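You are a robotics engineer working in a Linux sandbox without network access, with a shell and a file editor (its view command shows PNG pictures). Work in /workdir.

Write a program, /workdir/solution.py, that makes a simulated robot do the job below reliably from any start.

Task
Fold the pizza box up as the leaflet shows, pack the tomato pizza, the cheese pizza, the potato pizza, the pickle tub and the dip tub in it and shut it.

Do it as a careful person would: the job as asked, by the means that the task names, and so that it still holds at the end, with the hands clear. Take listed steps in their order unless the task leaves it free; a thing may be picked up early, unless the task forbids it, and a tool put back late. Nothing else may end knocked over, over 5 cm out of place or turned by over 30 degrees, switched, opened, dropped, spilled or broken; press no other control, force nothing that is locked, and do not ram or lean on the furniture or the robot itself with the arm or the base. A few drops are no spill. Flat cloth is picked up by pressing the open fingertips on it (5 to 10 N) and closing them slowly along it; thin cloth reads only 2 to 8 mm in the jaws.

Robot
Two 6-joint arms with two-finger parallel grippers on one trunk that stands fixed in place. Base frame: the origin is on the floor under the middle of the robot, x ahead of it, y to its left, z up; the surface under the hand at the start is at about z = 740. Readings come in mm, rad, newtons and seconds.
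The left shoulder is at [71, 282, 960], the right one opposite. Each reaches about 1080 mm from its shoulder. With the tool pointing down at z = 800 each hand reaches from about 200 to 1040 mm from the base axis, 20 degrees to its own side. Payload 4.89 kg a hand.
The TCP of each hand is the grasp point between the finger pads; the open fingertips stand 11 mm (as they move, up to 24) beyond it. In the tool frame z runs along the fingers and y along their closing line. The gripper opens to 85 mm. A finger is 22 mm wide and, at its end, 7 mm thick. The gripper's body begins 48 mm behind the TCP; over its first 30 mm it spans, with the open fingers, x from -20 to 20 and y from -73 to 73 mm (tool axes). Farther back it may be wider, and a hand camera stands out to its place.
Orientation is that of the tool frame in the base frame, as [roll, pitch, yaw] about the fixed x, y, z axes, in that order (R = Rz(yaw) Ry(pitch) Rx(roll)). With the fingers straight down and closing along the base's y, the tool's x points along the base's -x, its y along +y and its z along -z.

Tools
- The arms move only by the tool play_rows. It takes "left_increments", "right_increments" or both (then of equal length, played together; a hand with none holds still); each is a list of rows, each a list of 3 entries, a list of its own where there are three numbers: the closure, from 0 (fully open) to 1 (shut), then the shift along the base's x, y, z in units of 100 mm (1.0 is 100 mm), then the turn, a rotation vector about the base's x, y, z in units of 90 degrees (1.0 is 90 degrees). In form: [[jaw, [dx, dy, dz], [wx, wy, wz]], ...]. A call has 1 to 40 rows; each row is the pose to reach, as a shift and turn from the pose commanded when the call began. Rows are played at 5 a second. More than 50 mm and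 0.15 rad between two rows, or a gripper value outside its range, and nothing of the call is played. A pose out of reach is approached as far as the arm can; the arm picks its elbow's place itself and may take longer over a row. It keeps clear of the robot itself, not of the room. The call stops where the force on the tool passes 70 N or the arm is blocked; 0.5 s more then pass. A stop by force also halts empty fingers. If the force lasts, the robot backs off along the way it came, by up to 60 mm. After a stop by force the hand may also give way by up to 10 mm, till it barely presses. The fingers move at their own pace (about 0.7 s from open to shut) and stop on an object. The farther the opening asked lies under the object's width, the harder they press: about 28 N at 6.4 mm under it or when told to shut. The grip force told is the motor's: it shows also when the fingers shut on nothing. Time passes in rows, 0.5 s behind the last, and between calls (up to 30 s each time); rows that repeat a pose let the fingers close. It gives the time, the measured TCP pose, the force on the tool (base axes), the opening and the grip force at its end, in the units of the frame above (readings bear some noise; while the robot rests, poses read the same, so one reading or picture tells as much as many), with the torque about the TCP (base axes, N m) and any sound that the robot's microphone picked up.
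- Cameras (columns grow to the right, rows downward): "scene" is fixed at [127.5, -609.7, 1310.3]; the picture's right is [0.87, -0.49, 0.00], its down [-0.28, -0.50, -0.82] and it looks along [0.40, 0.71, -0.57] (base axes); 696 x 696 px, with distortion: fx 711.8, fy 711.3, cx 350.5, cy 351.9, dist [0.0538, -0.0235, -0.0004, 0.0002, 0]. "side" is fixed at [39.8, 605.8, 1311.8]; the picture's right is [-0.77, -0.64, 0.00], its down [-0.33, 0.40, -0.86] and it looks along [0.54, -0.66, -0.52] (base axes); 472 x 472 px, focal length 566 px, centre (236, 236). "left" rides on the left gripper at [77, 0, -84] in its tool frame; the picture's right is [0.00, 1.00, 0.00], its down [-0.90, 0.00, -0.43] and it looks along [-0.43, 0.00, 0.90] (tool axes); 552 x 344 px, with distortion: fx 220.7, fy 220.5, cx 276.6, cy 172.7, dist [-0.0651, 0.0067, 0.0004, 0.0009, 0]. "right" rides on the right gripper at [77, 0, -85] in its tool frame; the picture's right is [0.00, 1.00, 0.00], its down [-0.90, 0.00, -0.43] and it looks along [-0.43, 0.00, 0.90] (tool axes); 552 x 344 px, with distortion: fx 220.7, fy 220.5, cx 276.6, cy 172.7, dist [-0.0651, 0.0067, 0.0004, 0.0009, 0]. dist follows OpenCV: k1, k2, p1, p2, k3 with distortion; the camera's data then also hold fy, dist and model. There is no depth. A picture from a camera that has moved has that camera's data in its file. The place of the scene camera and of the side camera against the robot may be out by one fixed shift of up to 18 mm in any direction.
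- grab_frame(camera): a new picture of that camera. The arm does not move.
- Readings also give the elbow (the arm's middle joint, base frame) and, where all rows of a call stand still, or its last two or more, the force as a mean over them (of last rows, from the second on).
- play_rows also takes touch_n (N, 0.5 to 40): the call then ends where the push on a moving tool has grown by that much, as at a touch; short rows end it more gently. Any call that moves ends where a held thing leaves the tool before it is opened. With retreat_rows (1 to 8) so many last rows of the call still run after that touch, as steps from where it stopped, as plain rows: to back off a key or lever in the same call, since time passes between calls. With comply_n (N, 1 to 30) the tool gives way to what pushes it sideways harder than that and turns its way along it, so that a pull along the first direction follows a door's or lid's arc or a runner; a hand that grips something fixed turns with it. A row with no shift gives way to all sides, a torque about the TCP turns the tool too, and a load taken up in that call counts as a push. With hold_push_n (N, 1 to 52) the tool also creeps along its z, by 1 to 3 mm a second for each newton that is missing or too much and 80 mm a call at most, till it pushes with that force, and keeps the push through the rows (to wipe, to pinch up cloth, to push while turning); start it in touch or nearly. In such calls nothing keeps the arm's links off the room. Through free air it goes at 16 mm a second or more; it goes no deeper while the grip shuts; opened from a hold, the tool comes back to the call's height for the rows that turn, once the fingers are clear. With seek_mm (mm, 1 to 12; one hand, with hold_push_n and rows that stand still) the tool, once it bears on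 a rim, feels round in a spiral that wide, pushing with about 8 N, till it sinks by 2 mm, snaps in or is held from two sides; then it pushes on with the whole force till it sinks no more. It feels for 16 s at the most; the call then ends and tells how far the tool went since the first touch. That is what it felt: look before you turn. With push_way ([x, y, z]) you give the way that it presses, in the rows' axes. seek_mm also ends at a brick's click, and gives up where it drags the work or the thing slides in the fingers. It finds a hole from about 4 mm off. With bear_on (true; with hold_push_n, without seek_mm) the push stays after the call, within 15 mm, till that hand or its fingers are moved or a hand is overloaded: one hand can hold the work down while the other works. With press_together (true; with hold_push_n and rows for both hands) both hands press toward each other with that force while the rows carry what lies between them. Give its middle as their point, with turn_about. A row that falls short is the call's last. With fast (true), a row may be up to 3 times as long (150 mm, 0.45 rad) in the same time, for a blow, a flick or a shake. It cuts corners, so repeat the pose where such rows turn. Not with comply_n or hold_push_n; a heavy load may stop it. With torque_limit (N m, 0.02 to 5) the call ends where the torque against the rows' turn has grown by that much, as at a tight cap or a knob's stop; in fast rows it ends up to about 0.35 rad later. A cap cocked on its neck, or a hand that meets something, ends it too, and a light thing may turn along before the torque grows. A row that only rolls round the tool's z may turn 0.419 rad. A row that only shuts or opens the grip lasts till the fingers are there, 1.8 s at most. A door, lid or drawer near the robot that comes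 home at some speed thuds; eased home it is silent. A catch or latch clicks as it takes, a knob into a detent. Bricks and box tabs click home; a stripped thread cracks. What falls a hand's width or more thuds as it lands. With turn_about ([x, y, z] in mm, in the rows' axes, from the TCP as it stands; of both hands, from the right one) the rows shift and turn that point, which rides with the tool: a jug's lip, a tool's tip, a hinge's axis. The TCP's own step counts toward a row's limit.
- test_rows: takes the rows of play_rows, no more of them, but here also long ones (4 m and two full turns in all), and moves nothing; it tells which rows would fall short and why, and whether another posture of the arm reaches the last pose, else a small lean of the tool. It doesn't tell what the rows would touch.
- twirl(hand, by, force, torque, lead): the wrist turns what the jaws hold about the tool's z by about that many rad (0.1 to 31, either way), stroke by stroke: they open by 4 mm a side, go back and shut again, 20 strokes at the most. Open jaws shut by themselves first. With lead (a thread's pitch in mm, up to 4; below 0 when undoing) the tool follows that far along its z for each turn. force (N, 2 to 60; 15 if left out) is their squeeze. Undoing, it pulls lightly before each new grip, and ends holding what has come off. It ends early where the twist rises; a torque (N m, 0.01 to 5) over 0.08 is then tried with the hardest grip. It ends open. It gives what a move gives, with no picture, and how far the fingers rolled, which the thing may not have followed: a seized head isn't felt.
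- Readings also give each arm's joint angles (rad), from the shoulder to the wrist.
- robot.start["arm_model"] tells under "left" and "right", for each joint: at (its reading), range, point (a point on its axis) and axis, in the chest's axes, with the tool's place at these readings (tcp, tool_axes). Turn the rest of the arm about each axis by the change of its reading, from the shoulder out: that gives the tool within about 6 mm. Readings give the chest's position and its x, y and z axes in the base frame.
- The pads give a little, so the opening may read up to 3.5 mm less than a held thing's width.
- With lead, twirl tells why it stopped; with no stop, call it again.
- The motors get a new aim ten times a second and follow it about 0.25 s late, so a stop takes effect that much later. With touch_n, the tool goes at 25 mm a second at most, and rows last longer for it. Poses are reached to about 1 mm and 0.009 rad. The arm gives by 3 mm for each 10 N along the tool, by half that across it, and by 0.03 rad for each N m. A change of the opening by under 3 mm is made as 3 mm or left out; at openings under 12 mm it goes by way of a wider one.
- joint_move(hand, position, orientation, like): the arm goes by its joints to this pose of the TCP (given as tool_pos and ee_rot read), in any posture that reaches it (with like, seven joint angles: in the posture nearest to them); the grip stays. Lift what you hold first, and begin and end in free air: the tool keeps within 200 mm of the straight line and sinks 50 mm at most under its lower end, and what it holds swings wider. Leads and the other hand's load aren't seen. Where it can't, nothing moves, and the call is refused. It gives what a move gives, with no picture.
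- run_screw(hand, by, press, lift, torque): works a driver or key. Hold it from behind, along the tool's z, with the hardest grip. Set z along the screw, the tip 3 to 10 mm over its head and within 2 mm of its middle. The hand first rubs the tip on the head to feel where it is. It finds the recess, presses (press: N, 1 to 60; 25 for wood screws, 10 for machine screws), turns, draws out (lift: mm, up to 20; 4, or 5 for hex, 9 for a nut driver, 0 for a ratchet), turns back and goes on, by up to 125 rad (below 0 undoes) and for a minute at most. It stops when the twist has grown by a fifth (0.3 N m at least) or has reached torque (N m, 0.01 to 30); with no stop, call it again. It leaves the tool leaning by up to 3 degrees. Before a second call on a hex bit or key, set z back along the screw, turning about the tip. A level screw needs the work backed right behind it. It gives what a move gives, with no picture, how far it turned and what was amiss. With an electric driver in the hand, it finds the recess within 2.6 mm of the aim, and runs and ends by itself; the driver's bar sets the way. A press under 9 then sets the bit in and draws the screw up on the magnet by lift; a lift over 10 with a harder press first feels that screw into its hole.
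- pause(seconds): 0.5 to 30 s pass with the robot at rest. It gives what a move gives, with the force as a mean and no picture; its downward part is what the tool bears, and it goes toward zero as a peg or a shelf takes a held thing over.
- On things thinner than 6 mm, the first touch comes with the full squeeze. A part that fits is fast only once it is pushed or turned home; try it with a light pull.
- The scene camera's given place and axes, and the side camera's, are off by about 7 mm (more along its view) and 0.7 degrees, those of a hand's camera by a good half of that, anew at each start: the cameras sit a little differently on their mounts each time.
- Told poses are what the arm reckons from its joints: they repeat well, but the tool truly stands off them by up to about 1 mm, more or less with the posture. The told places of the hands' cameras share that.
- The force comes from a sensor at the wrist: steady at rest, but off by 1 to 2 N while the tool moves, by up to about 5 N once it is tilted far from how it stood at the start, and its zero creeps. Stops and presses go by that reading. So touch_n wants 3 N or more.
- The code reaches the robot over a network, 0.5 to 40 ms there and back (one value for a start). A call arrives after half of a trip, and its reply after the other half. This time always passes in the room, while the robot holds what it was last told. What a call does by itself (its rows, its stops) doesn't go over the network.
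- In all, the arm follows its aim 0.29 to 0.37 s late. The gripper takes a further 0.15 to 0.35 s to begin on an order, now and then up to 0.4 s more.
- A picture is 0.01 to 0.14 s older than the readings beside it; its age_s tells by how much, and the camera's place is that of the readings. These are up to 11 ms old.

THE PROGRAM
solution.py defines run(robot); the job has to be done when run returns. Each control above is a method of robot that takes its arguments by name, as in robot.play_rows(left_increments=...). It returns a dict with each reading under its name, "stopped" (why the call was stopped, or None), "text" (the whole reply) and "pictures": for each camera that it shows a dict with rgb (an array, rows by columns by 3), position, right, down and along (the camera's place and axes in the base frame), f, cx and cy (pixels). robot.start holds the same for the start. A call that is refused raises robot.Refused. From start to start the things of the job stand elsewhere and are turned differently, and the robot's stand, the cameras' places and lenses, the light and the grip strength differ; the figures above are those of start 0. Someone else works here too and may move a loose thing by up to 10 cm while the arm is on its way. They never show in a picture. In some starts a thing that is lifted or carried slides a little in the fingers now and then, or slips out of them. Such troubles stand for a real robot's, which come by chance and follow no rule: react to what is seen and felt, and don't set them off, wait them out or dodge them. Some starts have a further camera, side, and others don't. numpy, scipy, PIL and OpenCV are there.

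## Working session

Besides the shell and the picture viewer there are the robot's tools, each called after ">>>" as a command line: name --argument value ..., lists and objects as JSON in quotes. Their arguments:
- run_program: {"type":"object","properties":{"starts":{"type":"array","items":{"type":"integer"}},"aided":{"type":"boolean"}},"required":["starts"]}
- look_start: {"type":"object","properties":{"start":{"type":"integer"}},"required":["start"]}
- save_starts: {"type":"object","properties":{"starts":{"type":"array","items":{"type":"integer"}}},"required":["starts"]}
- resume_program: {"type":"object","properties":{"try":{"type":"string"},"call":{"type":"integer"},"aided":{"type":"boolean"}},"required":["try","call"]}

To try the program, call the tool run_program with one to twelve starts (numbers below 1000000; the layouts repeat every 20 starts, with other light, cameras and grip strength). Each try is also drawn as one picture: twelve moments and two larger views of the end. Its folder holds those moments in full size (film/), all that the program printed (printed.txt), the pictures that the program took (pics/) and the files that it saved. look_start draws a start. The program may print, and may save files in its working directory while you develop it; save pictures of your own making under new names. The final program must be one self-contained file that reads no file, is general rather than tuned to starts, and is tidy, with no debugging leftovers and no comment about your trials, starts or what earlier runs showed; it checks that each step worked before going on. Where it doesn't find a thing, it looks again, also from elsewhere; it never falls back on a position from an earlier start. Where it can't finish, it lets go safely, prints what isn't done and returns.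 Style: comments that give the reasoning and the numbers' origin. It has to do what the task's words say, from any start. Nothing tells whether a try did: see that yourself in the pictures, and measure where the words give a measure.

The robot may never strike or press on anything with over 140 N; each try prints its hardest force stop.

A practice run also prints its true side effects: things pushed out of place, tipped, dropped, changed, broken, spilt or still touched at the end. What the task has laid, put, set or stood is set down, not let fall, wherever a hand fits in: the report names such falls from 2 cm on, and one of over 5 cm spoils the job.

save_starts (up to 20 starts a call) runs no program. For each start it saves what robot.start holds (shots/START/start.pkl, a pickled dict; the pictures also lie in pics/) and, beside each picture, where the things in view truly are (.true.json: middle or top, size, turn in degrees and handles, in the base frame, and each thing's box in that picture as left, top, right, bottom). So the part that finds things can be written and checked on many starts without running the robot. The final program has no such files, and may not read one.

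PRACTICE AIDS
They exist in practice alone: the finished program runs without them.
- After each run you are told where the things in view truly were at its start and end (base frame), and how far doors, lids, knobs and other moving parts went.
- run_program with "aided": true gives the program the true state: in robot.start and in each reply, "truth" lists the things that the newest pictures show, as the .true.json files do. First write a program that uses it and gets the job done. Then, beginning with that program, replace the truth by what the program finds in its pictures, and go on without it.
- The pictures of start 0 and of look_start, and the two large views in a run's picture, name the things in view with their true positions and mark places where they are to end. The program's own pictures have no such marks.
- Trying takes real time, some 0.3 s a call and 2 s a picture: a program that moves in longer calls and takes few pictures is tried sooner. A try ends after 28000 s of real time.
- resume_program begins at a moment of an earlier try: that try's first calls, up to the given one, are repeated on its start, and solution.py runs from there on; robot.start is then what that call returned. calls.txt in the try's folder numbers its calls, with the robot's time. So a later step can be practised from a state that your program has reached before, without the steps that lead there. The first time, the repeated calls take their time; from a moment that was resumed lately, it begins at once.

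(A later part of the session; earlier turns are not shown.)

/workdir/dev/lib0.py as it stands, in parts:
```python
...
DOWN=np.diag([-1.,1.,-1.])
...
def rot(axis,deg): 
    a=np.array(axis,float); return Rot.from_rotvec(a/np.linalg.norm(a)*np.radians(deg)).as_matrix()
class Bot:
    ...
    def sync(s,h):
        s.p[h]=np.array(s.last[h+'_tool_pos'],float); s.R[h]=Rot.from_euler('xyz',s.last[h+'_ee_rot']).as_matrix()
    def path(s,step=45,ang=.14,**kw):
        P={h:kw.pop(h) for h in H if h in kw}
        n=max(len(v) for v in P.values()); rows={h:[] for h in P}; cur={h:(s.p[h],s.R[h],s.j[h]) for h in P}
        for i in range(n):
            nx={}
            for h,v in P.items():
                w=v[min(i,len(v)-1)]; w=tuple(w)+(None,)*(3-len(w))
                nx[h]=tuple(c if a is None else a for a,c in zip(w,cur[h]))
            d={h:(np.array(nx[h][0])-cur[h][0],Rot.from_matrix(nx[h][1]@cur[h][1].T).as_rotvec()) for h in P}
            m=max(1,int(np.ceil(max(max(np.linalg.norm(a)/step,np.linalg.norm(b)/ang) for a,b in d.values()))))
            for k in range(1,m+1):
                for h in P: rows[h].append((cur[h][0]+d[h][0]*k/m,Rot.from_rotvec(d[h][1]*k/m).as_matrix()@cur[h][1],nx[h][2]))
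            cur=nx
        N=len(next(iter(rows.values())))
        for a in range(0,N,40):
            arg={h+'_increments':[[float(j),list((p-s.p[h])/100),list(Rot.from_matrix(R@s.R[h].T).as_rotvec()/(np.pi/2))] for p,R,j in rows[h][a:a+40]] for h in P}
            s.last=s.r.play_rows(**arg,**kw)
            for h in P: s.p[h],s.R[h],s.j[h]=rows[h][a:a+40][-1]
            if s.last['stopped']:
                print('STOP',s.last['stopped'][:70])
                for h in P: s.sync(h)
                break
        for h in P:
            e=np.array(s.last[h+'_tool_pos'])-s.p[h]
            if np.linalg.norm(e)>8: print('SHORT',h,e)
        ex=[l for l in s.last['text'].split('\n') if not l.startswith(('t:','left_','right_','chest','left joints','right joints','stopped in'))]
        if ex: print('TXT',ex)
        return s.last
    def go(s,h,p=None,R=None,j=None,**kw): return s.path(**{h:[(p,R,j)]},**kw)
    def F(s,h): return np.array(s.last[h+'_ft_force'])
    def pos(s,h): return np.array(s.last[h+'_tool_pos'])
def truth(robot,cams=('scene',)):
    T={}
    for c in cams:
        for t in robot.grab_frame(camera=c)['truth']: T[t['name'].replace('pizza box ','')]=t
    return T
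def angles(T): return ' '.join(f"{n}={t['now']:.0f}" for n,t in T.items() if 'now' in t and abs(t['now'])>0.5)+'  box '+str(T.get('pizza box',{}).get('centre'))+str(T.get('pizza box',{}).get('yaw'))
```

>>> run_program --starts '[4]' --aided true

```text
start 4: the program ran to its end; ended at 56 s after 36 calls; force stops 0; side effects: pz box is still touched; picture: runs/006_start4/film.png
truly, at the start (base frame, mm): pizza box middle [573.0, 74.0, 741.0], turned -179.0 degrees; tomato pizza middle [774.0, 33.0, 750.0], turned 125.0 degrees; pizza box inside top [573.0, 72.0, 743.0], turned -179.0 degrees; cheese pizza middle [790.0, -258.0, 750.0], turned 56.0 degrees; potato pizza middle [772.0, 156.0, 750.0], turned 110.0 degrees; pickle tub middle [729.0, 255.0, 750.0], turned -178.0 degrees; dip tub middle [765.0, -143.0, 750.0], turned 103.0 degrees; pizza box inner wall middle [569.0, 245.0, 741.0], turned to 0.0 degrees (shut 90.0, open 0.0); pizza box left lid wing middle [679.0, -154.0, 741.0], turned to 0.0 degrees (shut 90.0, open 0.0); pizza box wall top middle [569.0, 218.0, 741.0], turned to -0.0 degrees (shut 90.0, open 0.0); pizza box lid middle [578.0, -154.0, 741.0], turned to 0.0 degrees (shut 90.0, open 0.0); pizza box lid flap middle [581.0, -260.0, 741.0], turned to 0.0 degrees (shut 90.0, open 0.0); pizza box front wall middle [570.0, 190.0, 741.0], turned to -0.0 degrees (shut 90.0, open 0.0); pizza box left front ear middle [681.0, 194.0, 741.0], turned to -0.0 degrees (shut 90.0, open 0.0); pizza box left back ear middle [687.0, -39.0, 741.0], turned to 0.0 degrees (shut 90.0, open 0.0); pizza box back wall middle [576.0, -43.0, 741.0], turned to -0.0 degrees (shut 90.0, open 0.0)
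truly, at the end (base frame, mm): pizza box middle [576.0, 74.0, 741.0], turned -178.0 degrees; tomato pizza middle [774.0, 33.0, 750.0], turned 125.0 degrees; pizza box inside top [576.0, 72.0, 743.0], turned -178.0 degrees; cheese pizza middle [790.0, -258.0, 750.0], turned 56.0 degrees; potato pizza middle [772.0, 156.0, 750.0], turned 110.0 degrees; pickle tub middle [729.0, 255.0, 750.0], turned -178.0 degrees; dip tub middle [765.0, -143.0, 750.0], turned 103.0 degrees; pizza box right side middle [465.0, 70.0, 741.0], turned to 0.0 degrees (shut 90.0, open 0.0); pizza box front wall middle [572.0, 190.0, 741.0], turned to 0.0 degrees (shut 90.0, open 0.0); pizza box wall top middle [571.0, 218.0, 742.0], turned to -0.0 degrees (shut 90.0, open 0.0); pizza box inner wall middle [570.0, 245.0, 742.0], turned to -0.0 degrees (shut 90.0, open 0.0); pizza box right back ear middle [469.0, -45.0, 742.0], turned to 0.0 degrees (shut 90.0, open 0.0); pizza box left side middle [687.0, 77.0, 742.0], turned to 0.1 degrees (shut 90.0, open 0.0); pizza box left front ear middle [683.0, 195.0, 742.0], turned to 0.0 degrees (shut 90.0, open 0.0); pizza box right front ear middle [461.0, 188.0, 742.0], turned to 0.0 degrees (shut 90.0, open 0.0); pizza box back wall middle [580.0, -43.0, 741.0], turned to 0.0 degrees (shut 90.0, open 0.0)
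truly, parts that move: pizza box inner wall turns from 90 (shut) to 0 (open) degrees: 0 at the start, 0 to 0 on the way, -0 at the end; pizza box left lid wing turns from 90 (shut) to 0 (open) degrees: 0 at the start, 0 to 0 on the way, 0 at the end; pizza box wall top turns from 90 (shut) to 0 (open) degrees: -0 at the start, -0 to -0 on the way, -0 at the end; pizza box lid turns from 90 (shut) to 0 (open) degrees: 0 at the start, 0 to 0 on the way, 0 at the end; pizza box lid flap turns from 90 (shut) to 0 (open) degrees: 0 at the start, 0 to 0 on the way, 0 at the end; pizza box front wall turns from 90 (shut) to 0 (open) degrees: -0 at the start, -0 to -0 on the way, 0 at the end; pizza box left front ear turns from 90 (shut) to 0 (open) degrees: -0 at the start, -0 to -0 on the way, 0 at the end; pizza box left back ear turns from 90 (shut) to 0 (open) degrees: 0 at the start, 0 to 0 on the way, 0 at the end
hold [  0.1 -52.5  24.6] [-7.2  0.2 35. ]
[156.7   9.7  24. ] [ 0.  -0.4  0.1] [-6.9  0.2 35.2]
STOP stopped in row 14 (right hand): the force on the tool changed by as mu
edge [146.7  10.   24.4] [ 0.7  0.2 -0.2] [-6.6  0.1 35. ]
[144.8  10.1  24. ] [11.2  1.4  3.7] [ 2.9  0.  33.3]   box [574.0, 74.0, 741.0]-179.0
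[144.   10.4  24.9] [10.5  1.1 -0.6] [ 1.5  0.4 32.7] right side=1  box [575.0, 74.0, 741.0]-178.0
[143.6  10.5  27.6] [10.   1.6 -1.3] [ 1.5  0.2 33.1] right side=4  box [575.0, 74.0, 741.0]-178.0
[143.3  10.4  30.1] [10.3  0.5 -1.8] [ 0.6  0.4 33.2] right side=7  box [576.0, 74.0, 741.0]-178.0
[142.   10.4  35.2] [ 7.4  0.9 -2.3] [-0.4 -0.3 35. ]   box [576.0, 74.0, 741.0]-178.0
[135.3   9.8  43.4] [ 0.2  0.4 -0.4] [ 0.3 -0.5 35.6]   box [576.0, 74.0, 741.0]-178.0
[130.4  10.2  48.7] [ 0.4  0.4 -0.1] [ 0.2 -0.2 35.5]   box [576.0, 74.0, 741.0]-178.0
[116.8  10.4  53. ] [0.8 0.3 0. ] [ 0.2 -0.4 35.7]   box [576.0, 74.0, 741.0]-178.0
[106.2   9.9  52.7] [0.3 0.2 0. ] [ 0.1 -0.4 35.4]   box [576.0, 74.0, 741.0]-178.0
[98.6 10.2 53.5] [ 0.4  0.4 -0.1] [ 0.1 -0.6 35.5]   box [576.0, 74.0, 741.0]-178.0
[135.9  10.2  53. ] [0.  0.3 0. ] [ 0.5 -0.5 35.7]   box [576.0, 74.0, 741.0]-178.0
[86.6 10.2 53. ] [ 0.5 -0.   0.4] [ 0.2 -0.3 35.8]   box [576.0, 74.0, 741.0]-178.0
[76.7 10.3 53.2] [ 0.3  0.2 -0.2] [ 0.2 -0.2 35.6]   box [576.0, 74.0, 741.0]-178.0
[135.9   9.8  53.3] [-0.3  0.1 -0.1] [ 0.1 -0.4 35.5]   box [576.0, 74.0, 741.0]-178.0
[135.9   9.8  53.3] [-0.3  0.1 -0.1] [ 0.1 -0.4 35.5]   box [576.0, 74.0, 741.0]-178.0
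```

```bash
cd /workdir; cat dev/lib0.py > solution.py; cat >> solution.py <<'E'
def run(robot):
    b=Bot(robot)
    T={t['name']:t for t in robot.start['truth']}
    c=np.array(T['pizza box']['centre']); c[2]=740; B=rot(Z,T['pizza box']['yaw'])
    W=lambda *p: c+B@np.array(p,float)
    D=B@rot(Z,180)@DOWN
    RL=B@rot(X,30)@B.T@D
    b.path(right=[(W(160,10,80),D,1)],left=[(W(0,-40,40)-RL[:,2]*24,RL,1)])
    b.go('left',W(0,-40,7)-RL[:,2]*24,step=10)
    b.path(left=[(None,)]*6,hold_push_n=45,bear_on=True,push_way=[0,0,-1]); print('hold',B.T@(b.pos('left')-c),b.F('left'))
    b.go('right',W(153,10,40)); b.go('right',W(153,10,23.6),step=5)
    b.go('right',W(140,10,23.6),step=1,touch_n=4); print('edge',B.T@(b.pos('right')-c),B.T@b.F('right'),b.F('left'))
    p=B.T@(b.pos('right')-c)
    def rep(pic=False): 
        print(B.T@(b.pos('right')-c),B.T@b.F('right'),B.T@b.F('left'),angles(truth(robot,['side'])) if pic else '')
    b.path(right=[(W(p[0]+dx,10,23.6+dz),) for dx,dz in((-5,0),(-7,2),(-9,5),(-11,8),(-13,11),(-15,13))]); rep(True)
    for x,z in((125,40),(115,45),(105,50),(97,50),(110,50),(120,50),(135,50),(80,50),(70,45),(90,50),(105,50),(125,50)):
        b.go('right',W(x,10,z),step=6); b.go('right'); rep(x in(97,135,70,125))
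    robot.pause(seconds=10); rep(True)
E
```

```text
(no output)
```

>>> run_program --starts '[4]' --aided true

```text
start 4: the program ran to its end; ended at 53 s after 39 calls; force stops 1, the hardest at 70 N; side effects: pz box is still touched; picture: runs/007_start4/film.png
truly, at the start (base frame, mm): pizza box middle [573.0, 74.0, 741.0], turned -179.0 degrees; tomato pizza middle [774.0, 33.0, 750.0], turned 125.0 degrees; pizza box inside top [573.0, 72.0, 743.0], turned -179.0 degrees; cheese pizza middle [790.0, -258.0, 750.0], turned 56.0 degrees; potato pizza middle [772.0, 156.0, 750.0], turned 110.0 degrees; pickle tub middle [729.0, 255.0, 750.0], turned -178.0 degrees; dip tub middle [765.0, -143.0, 750.0], turned 103.0 degrees; pizza box inner wall middle [569.0, 245.0, 741.0], turned to 0.0 degrees (shut 90.0, open 0.0); pizza box left lid wing middle [679.0, -154.0, 741.0], turned to 0.0 degrees (shut 90.0, open 0.0); pizza box wall top middle [569.0, 218.0, 741.0], turned to -0.0 degrees (shut 90.0, open 0.0); pizza box lid middle [578.0, -154.0, 741.0], turned to 0.0 degrees (shut 90.0, open 0.0); pizza box lid flap middle [581.0, -260.0, 741.0], turned to 0.0 degrees (shut 90.0, open 0.0); pizza box front wall middle [570.0, 190.0, 741.0], turned to -0.0 degrees (shut 90.0, open 0.0); pizza box left front ear middle [681.0, 194.0, 741.0], turned to -0.0 degrees (shut 90.0, open 0.0); pizza box left back ear middle [687.0, -39.0, 741.0], turned to 0.0 degrees (shut 90.0, open 0.0); pizza box back wall middle [576.0, -43.0, 741.0], turned to -0.0 degrees (shut 90.0, open 0.0)
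truly, at the end (base frame, mm): pizza box middle [582.0, 74.0, 741.0], turned -177.0 degrees; tomato pizza middle [774.0, 33.0, 750.0], turned 125.0 degrees; pizza box inside top [582.0, 73.0, 743.0], turned -177.0 degrees; cheese pizza middle [790.0, -258.0, 750.0], turned 56.0 degrees; potato pizza middle [772.0, 156.0, 750.0], turned 110.0 degrees; pickle tub middle [729.0, 255.0, 750.0], turned -178.0 degrees; dip tub middle [765.0, -143.0, 750.0], turned 103.0 degrees; pizza box right side middle [471.0, 69.0, 742.0], turned to 0.0 degrees (shut 90.0, open 0.0); pizza box front wall middle [576.0, 191.0, 742.0], turned to 0.3 degrees (shut 90.0, open 0.0); pizza box wall top middle [575.0, 218.0, 742.0], turned to -0.0 degrees (shut 90.0, open 0.0); pizza box inner wall middle [573.0, 246.0, 742.0], turned to -0.0 degrees (shut 90.0, open 0.0); pizza box right back ear middle [478.0, -47.0, 742.0], turned to 0.0 degrees (shut 90.0, open 0.0); pizza box left side middle [693.0, 80.0, 742.0], turned to 0.5 degrees (shut 90.0, open 0.0); pizza box right front ear middle [465.0, 186.0, 742.0], turned to 0.0 degrees (shut 90.0, open 0.0); pizza box left front ear middle [687.0, 198.0, 742.0], turned to 0.2 degrees (shut 90.0, open 0.0); pizza box back wall middle [589.0, -42.0, 741.0], turned to 0.0 degrees (shut 90.0, open 0.0)
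truly, parts that move: pizza box inner wall turns from 90 (shut) to 0 (open) degrees: 0 at the start, 0 to 0 on the way, -0 at the end; pizza box left lid wing turns from 90 (shut) to 0 (open) degrees: 0 at the start, 0 to 0 on the way, 0 at the end; pizza box wall top turns from 90 (shut) to 0 (open) degrees: -0 at the start, -0 to -0 on the way, -0 at the end; pizza box lid turns from 90 (shut) to 0 (open) degrees: 0 at the start, 0 to 0 on the way, 0 at the end; pizza box lid flap turns from 90 (shut) to 0 (open) degrees: 0 at the start, 0 to 0 on the way, 0 at the end; pizza box front wall turns from 90 (shut) to 0 (open) degrees: -0 at the start, -0 to 0.3 on the way, 0.3 at the end; pizza box left front ear turns from 90 (shut) to 0 (open) degrees: -0 at the start, -0 to 0.2 on the way, 0.2 at the end; pizza box left back ear turns from 90 (shut) to 0 (open) degrees: 0 at the start, 0 to 0 on the way, 0 at the end
hold [ -0.1 -52.6  24.4] [-10.1  -0.2  45.8]
STOP stopped in row 7 (right hand): the force on the tool changed by as muc
edge [148.9   9.9  23.9] [0.  0.7 1.4] [-9.2 -0.4 45.6]
[140.2  11.3  33.1] [17.7  3.3 -1.4] [-1.7  0.2 42.3] right side=11  box [577.0, 74.0, 741.0]-178.0
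STOP stopped in row 2 (left hand): the force on the tool passed its limit a
TXT ['stops so far: 1, the hardest at 70 N']
TXT ['stops so far: 1, the hardest at 70 N']
[134.   11.5  36.5] [-0.2  0.4  0.1] [0.9 0.9 4.9]   box [582.0, 74.0, 741.0]-177.0
TXT ['stops so far: 1, the hardest at 70 N']
TXT ['stops so far: 1, the hardest at 70 N']
[116.   10.5  45.7] [ 0.7  0.3 -0.3] [1.  0.9 4.7] 
TXT ['stops so far: 1, the hardest at 70 N']
TXT ['stops so far: 1, the hardest at 70 N']
[105.8   9.8  50.6] [0.5 0.2 0. ] [0.8 1.  4.9] 
TXT ['stops so far: 1, the hardest at 70 N']
TXT ['stops so far: 1, the hardest at 70 N']
[97.7 10.1 50.8] [0.6 0.1 0.1] [0.7 0.9 5.1]   box [582.0, 74.0, 741.0]-177.0
TXT ['stops so far: 1, the hardest at 70 N']
TXT ['stops so far: 1, the hardest at 70 N']
[110.4  10.6  51.2] [-0.2  0.   0.1] [0.8 1.1 4.7] 
TXT ['stops so far: 1, the hardest at 70 N']
TXT ['stops so far: 1, the hardest at 70 N']
[121.1  10.1  51. ] [-0.3  0.2  0.3] [0.9 0.6 4.8] 
TXT ['stops so far: 1, the hardest at 70 N']
TXT ['stops so far: 1, the hardest at 70 N']
[135.3  10.   51.1] [-0.3  0.1  0. ] [0.5 0.7 4.9]   box [582.0, 74.0, 741.0]-177.0
TXT ['stops so far: 1, the hardest at 70 N']
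TXT ['stops so far: 1, the hardest at 70 N']
[80.6 10.2 50.7] [0.6 0.1 0. ] [0.6 0.9 4.8] 
TXT ['stops so far: 1, the hardest at 70 N']
TXT ['stops so far: 1, the hardest at 70 N']
[71.   9.7 46.4] [0.4 0.5 0. ] [0.5 0.8 4.8]   box [582.0, 74.0, 741.0]-177.0
TXT ['stops so far: 1, the hardest at 70 N']
TXT ['stops so far: 1, the hardest at 70 N']
[90.8  9.6 50.4] [-0.2  0.5 -0.4] [0.6 0.7 4.7] 
TXT ['stops so far: 1, the hardest at 70 N']
TXT ['stops so far: 1, the hardest at 70 N']
[105.9  10.   50.8] [0.1 0.2 0. ] [0.6 0.9 4.8] 
TXT ['stops so far: 1, the hardest at 70 N']
TXT ['stops so far: 1, the hardest at 70 N']
[125.1  10.2  50.7] [ 0.3  0.4 -0.2] [0.6 0.8 4.5]   box [582.0, 74.0, 741.0]-177.0
[125.1  10.2  50.7] [ 0.3  0.4 -0.2] [0.6 0.8 4.5]   box [582.0, 74.0, 741.0]-177.0
```

```bash
cd /workdir
cat > dev/vis.py <<'E'
import numpy as np, cv2, pickle, json, glob
def project(pic,P):
    P=np.asarray(P,float)-np.asarray(pic['position'])
    z=P@np.asarray(pic['along']); x=P@np.asarray(pic['right'])/z; y=P@np.asarray(pic['down'])/z
    if 'dist' in pic:
        k1,k2,p1,p2,k3=pic['dist']; r=x*x+y*y; g=1+r*(k1+r*(k2+r*k3))
        x,y=x*g+2*p1*x*y+p2*(r+2*x*x),y*g+p1*(r+2*y*y)+2*p2*x*y
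    u=np.stack([pic['cx']+pic['f']*x,pic['cy']+pic.get('fy',pic['f'])*y],-1)
    u[z<=1]=-1e4
    return u
def ortho(pic,x0=230,x1=930,y0=-500,y1=550,res=2.5,z=742):
    xs=np.arange(x1,x0,-res); ys=np.arange(y1,y0,-res)
    G=np.stack(np.broadcast_arrays(xs[:,None],ys[None,:],float(z)),-1)
    u=project(pic,G).astype(np.float32)
    return cv2.remap(pic['rgb'],u[...,0],u[...,1],cv2.INTER_LINEAR)
def load(f):
    p=json.load(open(f[:-4]+'.json')); p['rgb']=cv2.imread(f)[...,::-1].copy(); return p
def start(s): return pickle.load(open(f'/workdir/shots/{s}/start.pkl','rb'))
def save(f,im): cv2.imwrite(f,np.ascontiguousarray(im[...,::-1]))
def tile(ims,n):
    h=max(i.shape[0] for i in ims); w=max(i.shape[1] for i in ims)
    W=np.zeros((h*((len(ims)+n-1)//n),w*n,3),np.uint8)
    for k,i in enumerate(ims): W[k//n*h:k//n*h+i.shape[0],k%n*w:k%n*w+i.shape[1]]=i
    return W
E
python3 -c "
import sys; sys.path.insert(0,'dev')
from vis import *
ims=[]
for s in range(20):
    o=ortho(start(s)['pictures']['scene'])
    for x in (300,400,500): o[int((930-x)/2.5),::4]=(0,0,255)
    cv2.putText(o,str(s),(5,20),0,.7,(0,255,0),2); ims.append(o)
save('/tmp/a.png',tile(ims,4))
"
```

```text
(no output)
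```

View /tmp/a.png

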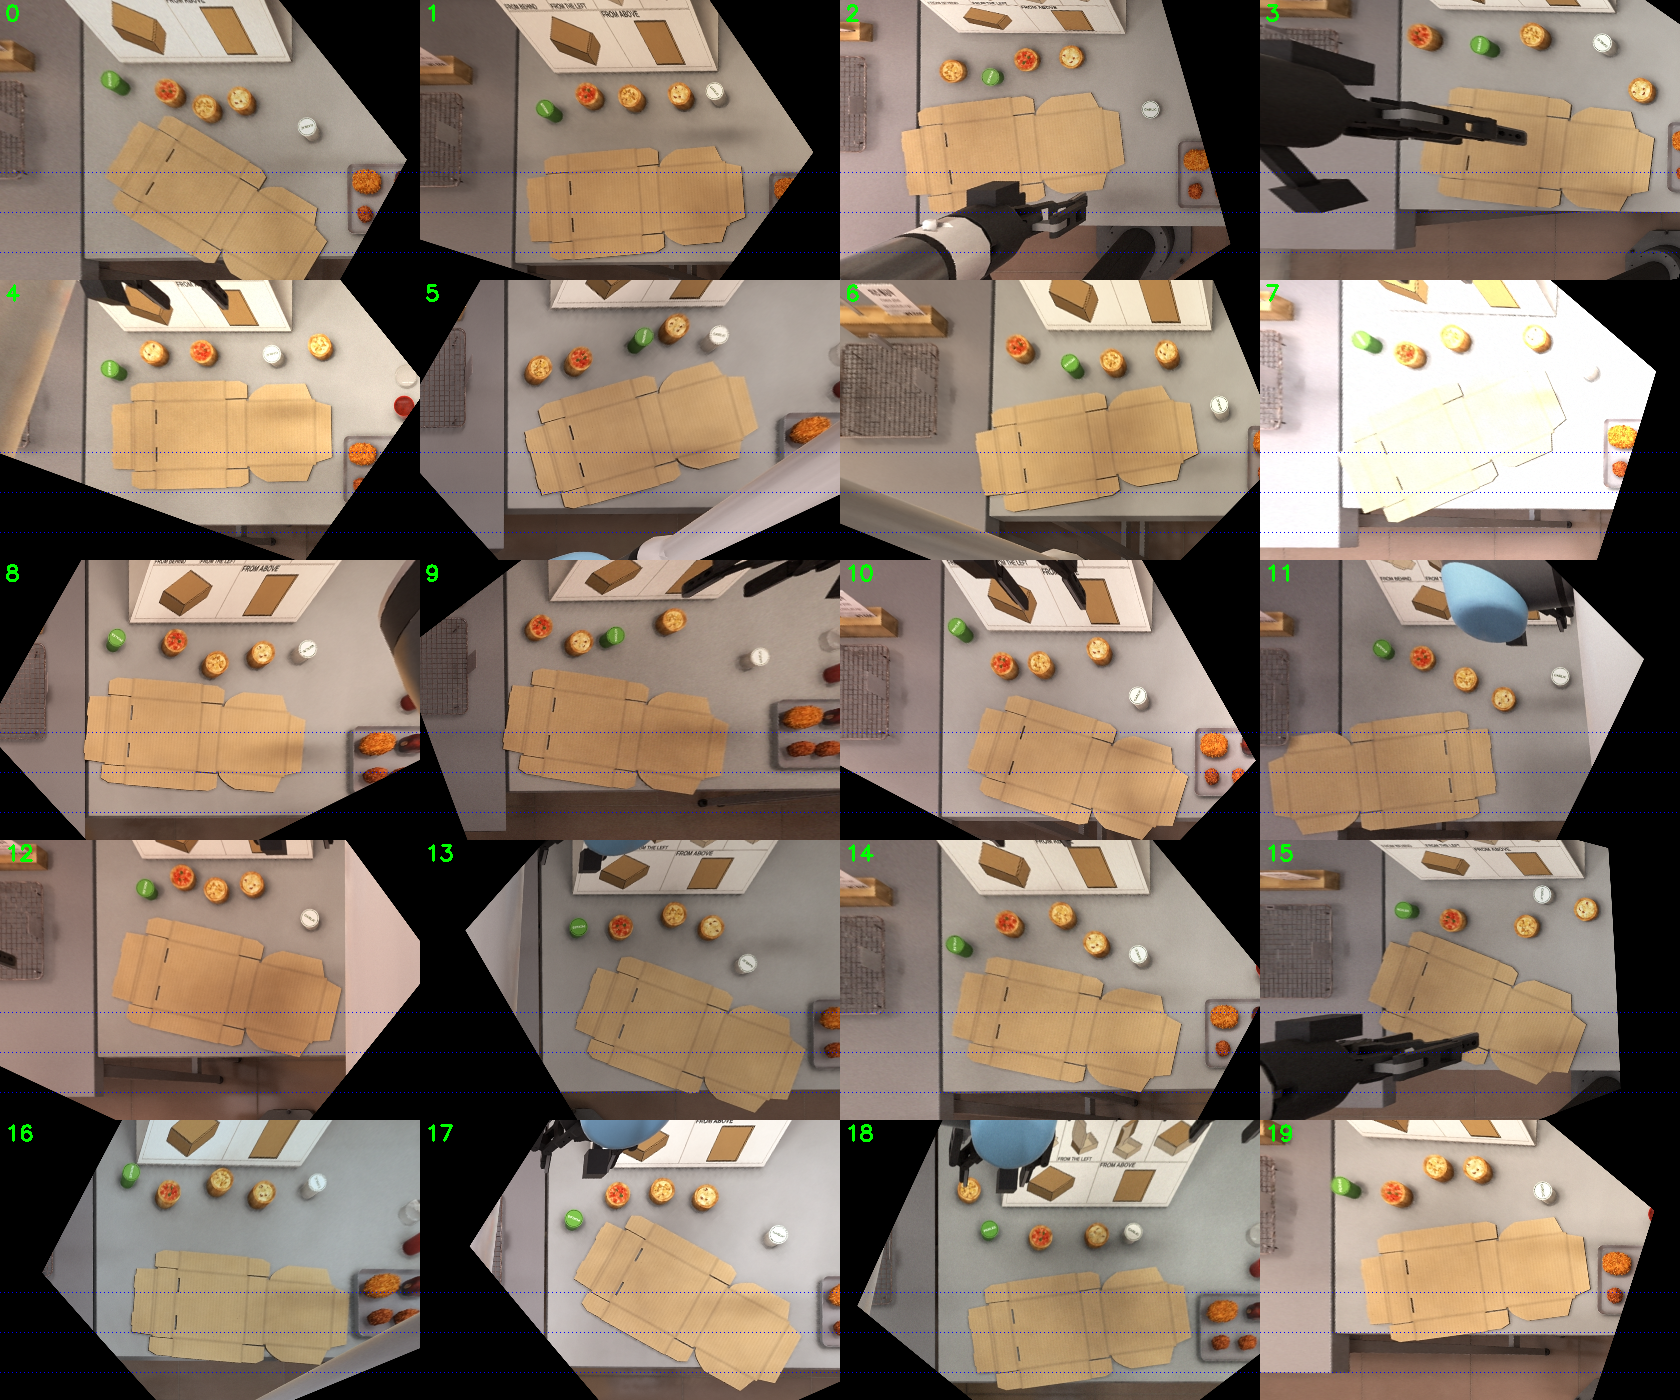

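```bash
cd /workdir
sed -i "s/'right joints','stopped in'))\]/'right joints','stopped in','stops so far'))]/" dev/lib0.py
cat dev/lib0.py > solution.py; cat >> solution.py <<'E'
def run(robot):
    b=Bot(robot); t0=time.time()
    T={t['name']:t for t in robot.start['truth']}
    c=np.array(T['pizza box']['centre']); c[2]=740; B=rot(Z,T['pizza box']['yaw'])
    W=lambda *p: c+B@np.array(p,float)
    D=B@rot(Z,180)@DOWN
    RL=B@rot(X,30)@B.T@D
    b.path(right=[(W(160,10,80),D,1)],left=[(W(0,-30,40)-RL[:,2]*24,RL,1)])
    b.go('left',W(0,-30,7)-RL[:,2]*24,step=10)
    b.path(left=[(None,)]*6,hold_push_n=35,bear_on=True,push_way=[0,0,-1]); print('hold',B.T@(b.pos('left')-c),b.F('left'))
    b.path(right=[(W(153,10,40),),(W(153,10,23.6),)],step=10)
    b.go('right',W(140,10,23.6),step=1,touch_n=4); print('edge',B.T@(b.pos('right')-c),B.T@b.F('right'),b.F('left'))
    p=B.T@(b.pos('right')-c)
    def rep(pic=False): 
        print(B.T@(b.pos('right')-c),B.T@b.F('right'),B.T@b.F('left'),angles(truth(robot,['side'])) if pic else '',round(time.time()-t0))
    L=49.6
    def arc(a,d): a=np.radians(a); return (W(p[0]-L+(L-d)*np.cos(a),10,23.6+(L-d)*np.sin(a)+min(4,a*30)),)
    b.path(right=[arc(a,d) for a,d in((0,5),(1,8),(4,9),(8,10),(12,11),(16,11),(20,11),(25,11),(30,11),(35,11),(40,10))]); rep(True)
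    b.path(right=[(b.p['right']+B@[25,0,0],),(W(160,10,25),)],step=10); rep(True)
    for x,z in((130,25),(115,40),(105,50),(97,50),(105,50),(112,50),(135,50),(80,50),(65,45),(90,50),(125,50)):
        b.path(right=[(W(x,10,z),)]*3,step=8); rep(x in(97,135,65,125))
    robot.pause(seconds=10); rep(True)
E
```

```text
(no output)
```

>>> run_program --starts '[4]' --aided true

```text
start 4: the program ran to its end; ended at 44 s after 26 calls; force stops 1, the hardest at 70 N; side effects: pz box is still touched; picture: runs/008_start4/film.png
truly, at the start (base frame, mm): pizza box middle [573.0, 74.0, 741.0], turned -179.0 degrees; tomato pizza middle [774.0, 33.0, 750.0], turned 125.0 degrees; pizza box inside top [573.0, 72.0, 743.0], turned -179.0 degrees; cheese pizza middle [790.0, -258.0, 750.0], turned 56.0 degrees; potato pizza middle [772.0, 156.0, 750.0], turned 110.0 degrees; pickle tub middle [729.0, 255.0, 750.0], turned -178.0 degrees; dip tub middle [765.0, -143.0, 750.0], turned 103.0 degrees; pizza box inner wall middle [569.0, 245.0, 741.0], turned to 0.0 degrees (shut 90.0, open 0.0); pizza box left lid wing middle [679.0, -154.0, 741.0], turned to 0.0 degrees (shut 90.0, open 0.0); pizza box wall top middle [569.0, 218.0, 741.0], turned to -0.0 degrees (shut 90.0, open 0.0); pizza box lid middle [578.0, -154.0, 741.0], turned to 0.0 degrees (shut 90.0, open 0.0); pizza box lid flap middle [581.0, -260.0, 741.0], turned to 0.0 degrees (shut 90.0, open 0.0); pizza box front wall middle [570.0, 190.0, 741.0], turned to -0.0 degrees (shut 90.0, open 0.0); pizza box left front ear middle [681.0, 194.0, 741.0], turned to -0.0 degrees (shut 90.0, open 0.0); pizza box left back ear middle [687.0, -39.0, 741.0], turned to 0.0 degrees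 (shut 90.0, open 0.0); pizza box back wall middle [576.0, -43.0, 741.0], turned to -0.0 degrees (shut 90.0, open 0.0)
truly, at the end (base frame, mm): pizza box middle [592.0, 73.0, 741.0], turned -177.0 degrees; tomato pizza middle [774.0, 33.0, 750.0], turned 125.0 degrees; pizza box inside top [593.0, 71.0, 743.0], turned -177.0 degrees; cheese pizza middle [790.0, -258.0, 750.0], turned 56.0 degrees; potato pizza middle [772.0, 156.0, 750.0], turned 110.0 degrees; pickle tub middle [729.0, 255.0, 750.0], turned -178.0 degrees; dip tub middle [765.0, -143.0, 750.0], turned 103.0 degrees; pizza box right side middle [481.0, 67.0, 742.0], turned to 1.1 degrees (shut 90.0, open 0.0); pizza box front wall middle [586.0, 189.0, 742.0], turned to 0.0 degrees (shut 90.0, open 0.0); pizza box wall top middle [585.0, 217.0, 742.0], turned to -0.0 degrees (shut 90.0, open 0.0); pizza box right front ear middle [475.0, 184.0, 742.0], turned to 0.1 degrees (shut 90.0, open 0.0); pizza box right back ear middle [488.0, -49.0, 742.0], turned to 0.0 degrees (shut 90.0, open 0.0); pizza box inner wall middle [583.0, 244.0, 742.0], turned to -0.0 degrees (shut 90.0, open 0.0); pizza box left side middle [703.0, 79.0, 742.0], turned to 0.1 degrees (shut 90.0, open 0.0); pizza box left front ear middle [697.0, 196.0, 742.0], turned to 0.2 degrees (shut 90.0, open 0.0); pizza box back wall middle [599.0, -43.0, 741.0], turned to 0.0 degrees (shut 90.0, open 0.0)
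truly, parts that move: pizza box inner wall turns from 90 (shut) to 0 (open) degrees: 0 at the start, 0 to 0 on the way, -0 at the end; pizza box left lid wing turns from 90 (shut) to 0 (open) degrees: 0 at the start, 0 to 0 on the way, 0 at the end; pizza box wall top turns from 90 (shut) to 0 (open) degrees: -0 at the start, -0 to -0 on the way, -0 at the end; pizza box lid turns from 90 (shut) to 0 (open) degrees: 0 at the start, 0 to 0 on the way, 0 at the end; pizza box lid flap turns from 90 (shut) to 0 (open) degrees: 0 at the start, 0 to 0 on the way, 0 at the end; pizza box front wall turns from 90 (shut) to 0 (open) degrees: -0 at the start, -0 to 0.1 on the way, 0 at the end; pizza box left front ear turns from 90 (shut) to 0 (open) degrees: -0 at the start, -0 to 0.2 on the way, 0.2 at the end; pizza box left back ear turns from 90 (shut) to 0 (open) degrees: 0 at the start, 0 to 0 on the way, 0 at the end
hold [ -0.1 -42.4  24.6] [-8.2  0.  35.1]
STOP stopped in row 12 (right hand): the force on the tool changed by as mu
edge [146.5  10.3  24.2] [0.8 0.2 0.2] [-7.7 -0.2 35.3]
STOP stopped in row 3 (left hand): the force on the tool passed its limit a
[144.4   9.6  24. ] [0.6 0.3 0.4] [-1.7  0.7  3.8]   box [577.0, 74.0, 741.0]-178.0 26
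[160.3  10.4  24.1] [ 0.5  0.1 -0.2] [0.5 0.5 5.9]   box [577.0, 73.0, 741.0]-178.0 31
[131.   10.5  24.2] [4.4 0.6 0.3] [-1.6 -0.7  5.9]  36
[115.4  10.3  39.8] [ 0.6  0.4 -0.4] [-1.2 -0.9  5.9]  40
[105.1  10.3  49.3] [ 0.5  0.2 -0.3] [-1.1 -0.8  6.1]  44
[96.9 10.4 49.2] [ 0.4 -0.1  0.2] [-1.1 -0.5  6. ] right side=1  box [593.0, 73.0, 741.0]-177.0 47
[105.4  10.3  49.5] [0.1 0.6 0. ] [-1.  -0.7  6. ]  50
[111.9  10.3  49.4] [-0.2  0.2  0.1] [-1.1 -0.5  5.8]  52
[135.1  10.2  49.7] [-0.4  0.1 -0.2] [-0.7 -0.9  5.9] right side=1  box [593.0, 73.0, 741.0]-177.0 57
[79.8 10.5 49.1] [0.6 0.3 0. ] [-0.6 -0.9  6.1]  62
[65.2 10.4 44.8] [0.6 0.4 0.2] [-0.5 -0.7  6. ] right side=1  box [593.0, 73.0, 741.0]-177.0 66
[90.4  9.5 49.1] [-0.1  0.5  0.2] [-0.7 -0.6  6. ]  69
[125.1   9.8  49. ] [-0.4 -0.1  0.1] [-0.6 -0.8  5.9] right side=1  box [592.0, 73.0, 741.0]-177.0 74
[125.1   9.8  49. ] [-0.4 -0.1  0.1] [-0.6 -0.8  5.9] right side=1  box [592.0, 73.0, 741.0]-177.0 91
```

```bash
cd /workdir
sed -i "s/s.last\['stopped'\]\[:70\]/s.last['stopped'][11:60] if 'as much' in s.last['stopped'] else s.last['stopped']/" dev/lib0.py
cat dev/lib0.py > solution.py; cat >> solution.py <<'E'
def run(robot):
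    b=Bot(robot); t0=time.time()
    T={t['name']:t for t in robot.start['truth']}
    c=np.array(T['pizza box']['centre']); c[2]=740; B=rot(Z,T['pizza box']['yaw'])
    W=lambda *p: c+B@np.array(p,float)
    def rep(pic=False): 
        print(B.T@(b.pos('right')-c),B.T@b.F('right'),B.T@b.F('left'),angles(truth(robot,['side'])) if pic else '',round(time.time()-t0))
    # drag
    D=B@rot(Z,180)@DOWN
    b.path(left=[(W(0,40,60),D,0),(W(0,40,15),)],right=[([450,-300,950],)])
    b.path(left=[(None,)]*5,hold_push_n=12); rep()
    b.sync('left'); b.p['left'][2]-=3
    d=np.array([-55,0,0]); 
    b.go('left',b.p['left']+d,rot(Z,6)@D,step=12); rep()
    b.go('left',b.p['left']+Z*60)
    T=truth(robot,['side']); print(angles(T))
    c=np.array(T['pizza box']['centre']); c[2]=740; B=rot(Z,T['pizza box']['yaw']); D=B@rot(Z,180)@DOWN
    RL=B@rot(X,30)@B.T@rot(Z,90)@D
    print(RL)
    RR=B@rot(Y,35)@B.T@D
    tipR=lambda R,*p: W(*p)-R@np.array([-11,0,23.9])
    b.path(left=[(W(0,-30,40)-RL[:,2]*23,RL,.6),(W(0,-30,10)-RL[:,2]*23,)],right=[(tipR(RR,160,10,40),RR,1)])
    b.path(left=[(None,)]*6,hold_push_n=25,bear_on=True,push_way=[0,0,-1]); print('hold',B.T@(b.pos('left')-c),b.F('left'))
    b.path(right=[(tipR(RR,155,10,-25),),(tipR(RR,126,10,-22),)],step=15); rep()
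    for x,z in((126,-10),(126,0),(124,10),(118,18),(108,22),(96,22),(84,22)):
        b.path(right=[(tipR(RR,x,10,z),)]*3,step=8); rep(True)
    b.path(right=[(tipR(RR,130,10,25),)]*3,step=8); rep(True)
    for x,z in((100,25),(86.4,35),(76,35),(66,32),(56,28),(75,32),(86.4,35),(110,35)):
        b.path(right=[(tipR(D,x,10,z),D)]*3,step=8); rep(x in(86.4,56,110))
    robot.pause(seconds=10); rep(True)
E
```

```text
(no output)
```

>>> run_program --starts '[3]' --aided true

```text
start 3: the program ran to its end; ended at 50 s after 38 calls; force stops 0; side effects: pz box is still touched; picture: runs/009_start3/film.png
truly, at the start (base frame, mm): pizza box middle [550.0, -67.0, 741.0], turned 174.0 degrees; tomato pizza middle [810.0, 116.0, 750.0], turned 43.0 degrees; pizza box inside top [550.0, -68.0, 743.0], turned 174.0 degrees; cheese pizza middle [818.0, -146.0, 750.0], turned 156.0 degrees; potato pizza middle [691.0, -403.0, 750.0], turned -111.0 degrees; pickle tub middle [789.0, -29.0, 750.0], turned -7.0 degrees; dip tub middle [799.0, -314.0, 750.0], turned 50.0 degrees; pizza box lid flap middle [516.0, -399.0, 741.0], turned to 0.0 degrees (shut 90.0, open 0.0); pizza box lid middle [527.0, -293.0, 741.0], turned to 0.0 degrees (shut 90.0, open 0.0); pizza box left lid wing middle [627.0, -306.0, 741.0], turned to 0.0 degrees (shut 90.0, open 0.0); pizza box right lid wing middle [426.0, -286.0, 741.0], turned to 0.0 degrees (shut 90.0, open 0.0); chicken bite middle [492.0, -510.0, 758.0], turned -90.0 degrees; small croquette middle [570.0, -515.0, 759.0], turned -90.0 degrees; pizza box back wall middle [538.0, -182.0, 741.0], turned to -0.0 degrees (shut 90.0, open 0.0); pizza box left back ear middle [649.0, -193.0, 741.0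], turned to 0.0 degrees (shut 90.0, open 0.0); pizza box right back ear middle [428.0, -170.0, 741.0], turned to 0.0 degrees (shut 90.0, open 0.0)
truly, at the end (base frame, mm): pizza box middle [513.0, -66.0, 741.0], turned 179.0 degrees; tomato pizza middle [810.0, 116.0, 750.0], turned 43.0 degrees; pizza box inside top [513.0, -67.0, 743.0], turned 179.0 degrees; cheese pizza middle [818.0, -146.0, 750.0], turned 156.0 degrees; potato pizza middle [691.0, -403.0, 750.0], turned -111.0 degrees; pickle tub middle [789.0, -29.0, 750.0], turned -7.0 degrees; dip tub middle [799.0, -314.0, 750.0], turned 50.0 degrees; pizza box right side middle [416.0, -65.0, 764.0], turned to 65.2 degrees (shut 90.0, open 0.0); pizza box front wall middle [514.0, 51.0, 742.0], turned to 0.3 degrees (shut 90.0, open 0.0); pizza box wall top middle [514.0, 78.0, 742.0], turned to 0.0 degrees (shut 90.0, open 0.0); pizza box right back ear middle [415.0, -181.0, 764.0], turned to 0.3 degrees (shut 90.0, open 0.0); pizza box right front ear middle [417.0, 53.0, 764.0], turned to -0.0 degrees (shut 90.0, open 0.0); pizza box left side middle [624.0, -67.0, 742.0], turned to 0.3 degrees (shut 90.0, open 0.0); pizza box inner wall middle [514.0, 106.0, 742.0], turned to 0.0 degrees (shut 90.0, open 0.0); pizza box left front ear middle [625.0, 51.0, 742.0], turned to 0.0 degrees (shut 90.0, open 0.0); pizza box back wall middle [512.0, -182.0, 741.0], turned to 0.0 degrees (shut 90.0, open 0.0)
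truly, parts that move: pizza box lid flap turns from 90 (shut) to 0 (open) degrees: 0 at the start, 0 to 0 on the way, 0 at the end; pizza box lid turns from 90 (shut) to 0 (open) degrees: 0 at the start, 0 to 0 on the way, -0 at the end; pizza box left lid wing turns from 90 (shut) to 0 (open) degrees: 0 at the start, 0 to 0 on the way, 0 at the end; pizza box right lid wing turns from 90 (shut) to 0 (open) degrees: 0 at the start, 0 to 0 on the way, 0 at the end; pizza box back wall turns from 90 (shut) to 0 (open) degrees: -0 at the start, -0 to -0 on the way, 0 at the end; pizza box left back ear turns from 90 (shut) to 0 (open) degrees: 0 at the start, 0 to 0.2 on the way, 0.2 at the end; pizza box right back ear turns from 90 (shut) to 0 (open) degrees: 0 at the start, 0 to 0.3 on the way, 0.3 at the end; pizza box right side turns from 90 (shut) to 0 (open) degrees: 0 at the start, 0 to 127.8 on the way, 65.2 at the end
[ 75.6 242.7 209.8] [-0.2 -0.   0.4] [ 3.2 -2.4 11.7]  6
[ 75.4 242.8 209.6] [-0.4  0.2  0.1] [-3.8 -0.4  8.9]  10
  box [504.0, -66.0, 741.0]178.0
[[-0.  -1.  -0. ]
 [-0.9  0.  -0.5]
 [ 0.5 -0.  -0.9]]
hold [ -0.7 -41.2  27.5] [-4.2  1.7 24.6]
[148.8  10.6  -8.7] [ 0.4 -0.3  0.8] [ 4.5 -1.5 24.7]  28
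[149.3  10.4   3.2] [ 0.  -0.2  0.1] [ 4.2 -1.7 24.7] right side=2  box [504.0, -66.0, 741.0]178.0 32
[149.4  10.6  12.8] [ 1.7  0.1 -2.5] [ 3.9 -2.  24.5] right side=11  box [504.0, -66.0, 741.0]178.0 36
[147.7  10.6  22. ] [ 3.  -1.  -4.1] [ 3.8 -1.1 24.4] right side=21  box [505.0, -66.0, 741.0]178.0 40
[142.7  10.9  30.9] [ 5.3  1.9 -2.4] [ 2.1 -1.1 24.1] right side=32  box [506.0, -66.0, 741.0]178.0 44
[132.3  10.7  35. ] [ 4.5 -0.1 -1. ] [ 1.5 -0.8 24. ] right side=45  box [506.0, -66.0, 741.0]178.0 48
[121.   10.9  34.5] [ 7.4  0.5 -2.7] [ 1.2 -0.8 23.6] right side=56  box [507.0, -66.0, 741.0]178.0 53
[110.   10.9  35.2] [10.1  1.2  0.2] [-1.6 -1.7 25.1] right side=66  box [513.0, -66.0, 741.0]179.0 60
[153.   10.1  38.5] [-0.3 -0.1  0.4] [-1.1 -2.  25.4] right side=31  box [513.0, -66.0, 741.0]179.0 67
[112.6  10.1  50.2] [4.6 0.8 2. ] [-1.  -1.9 25.2]  73
[99.2 10.1 58.8] [ 3.7  0.5 -1.3] [-1.2 -1.7 25.4] right side=78  box [513.0, -66.0, 741.0]179.0 79
[88.9 10.2 60. ] [5.2 0.6 2. ] [-1.1 -1.9 25.1]  83
[78.5  9.8 57.8] [ 4.  -0.9  4.1] [-1.2 -1.8 25.3]  87
[68.6  9.8 52.7] [ 4.5 -0.3  1.2] [-1.1 -1.9 25.4] right side=128  box [513.0, -66.0, 741.0]179.0 91
[87.1 10.1 55.9] [ 1.9 -0.2  0.3] [-1.1 -2.1 25.3]  95
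[98.2 10.1 58.7] [0.4 0.2 0.6] [-0.8 -2.  25.4] right side=80  box [513.0, -66.0, 741.0]179.0 101
[121.2  10.2  59.5] [-0.4  0.1  0.4] [-1.4 -1.7 25.7] right side=65  box [513.0, -66.0, 741.0]179.0 105
[121.2  10.2  59.5] [-0.4  0.1  0.4] [-1.4 -1.7 25.7] right side=65  box [513.0, -66.0, 741.0]179.0 126
```

```bash
cd /workdir
tail -3 runs/009_start3/calls.txt
cat dev/lib0.py > solution.py; cat >> solution.py <<'E'
def run(robot):
    b=Bot(robot); t0=time.time()
    T=truth(robot,['side'])
    c=np.array(T['pizza box']['centre']); c[2]=740; B=rot(Z,T['pizza box']['yaw']); D=B@rot(Z,180)@DOWN
    W=lambda *p: c+B@np.array(p,float)
    def rep(pic=False,tag=''): 
        print(tag,B.T@(b.pos('right')-c),B.T@b.F('right'),B.T@b.F('left'),angles(truth(robot,['side'])) if pic else '',round(time.time()-t0))
    def A(a,r=39,s=1):
        a=np.radians(a); return (W(s*(86.4+r*np.cos(a)+1.5*np.sin(a)+11),20,1.5+r*np.sin(a)-1.5*np.cos(a)+23.9),D)
    b.path(right=[A(a) for a in range(60,131,10)]); rep(True); robot.pause(seconds=8)
    b.path(right=[A(a) for a in range(130,39,-10)]); rep(True,'held')
    b.path(right=[A(a) for a in range(60,151,10)]); rep(True)
    b.path(right=[A(a) for a in (160,165,170)]); rep(True)
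    b.path(right=[A(a) for a in (175,180,180)]); rep(True)
    b.path(right=[A(a) for a in range(170,49,-10)]); rep(True,'released')
    b.path(right=[(W(130,20,100),),(W(-155,20,100),),(W(-155,20,35),),(W(-155,20,23.6),)],step=25)
    b.go('right',W(-140,20,23.6),step=1,touch_n=4); rep()
    p=B.T@(b.pos('right')-c); L=49.6
    def arc(a): a=np.radians(a); return (W(p[0]+L-L*np.cos(a)+2,20,23.6+L*np.sin(a)),)
    b.path(right=[arc(a) for a in (0,0,0,1,3,6,9,12,16,20,24,28,32,36,40)],hold_push_n=12,push_way=list(B@X)); rep(True,'lift')
    b.sync('right'); b.go('right',b.p['right']-B@X*35,step=10); rep(True)
E
```

```text
36 39.5 s grab_frame
37 50.0 s pause
38 50.0 s grab_frame
```

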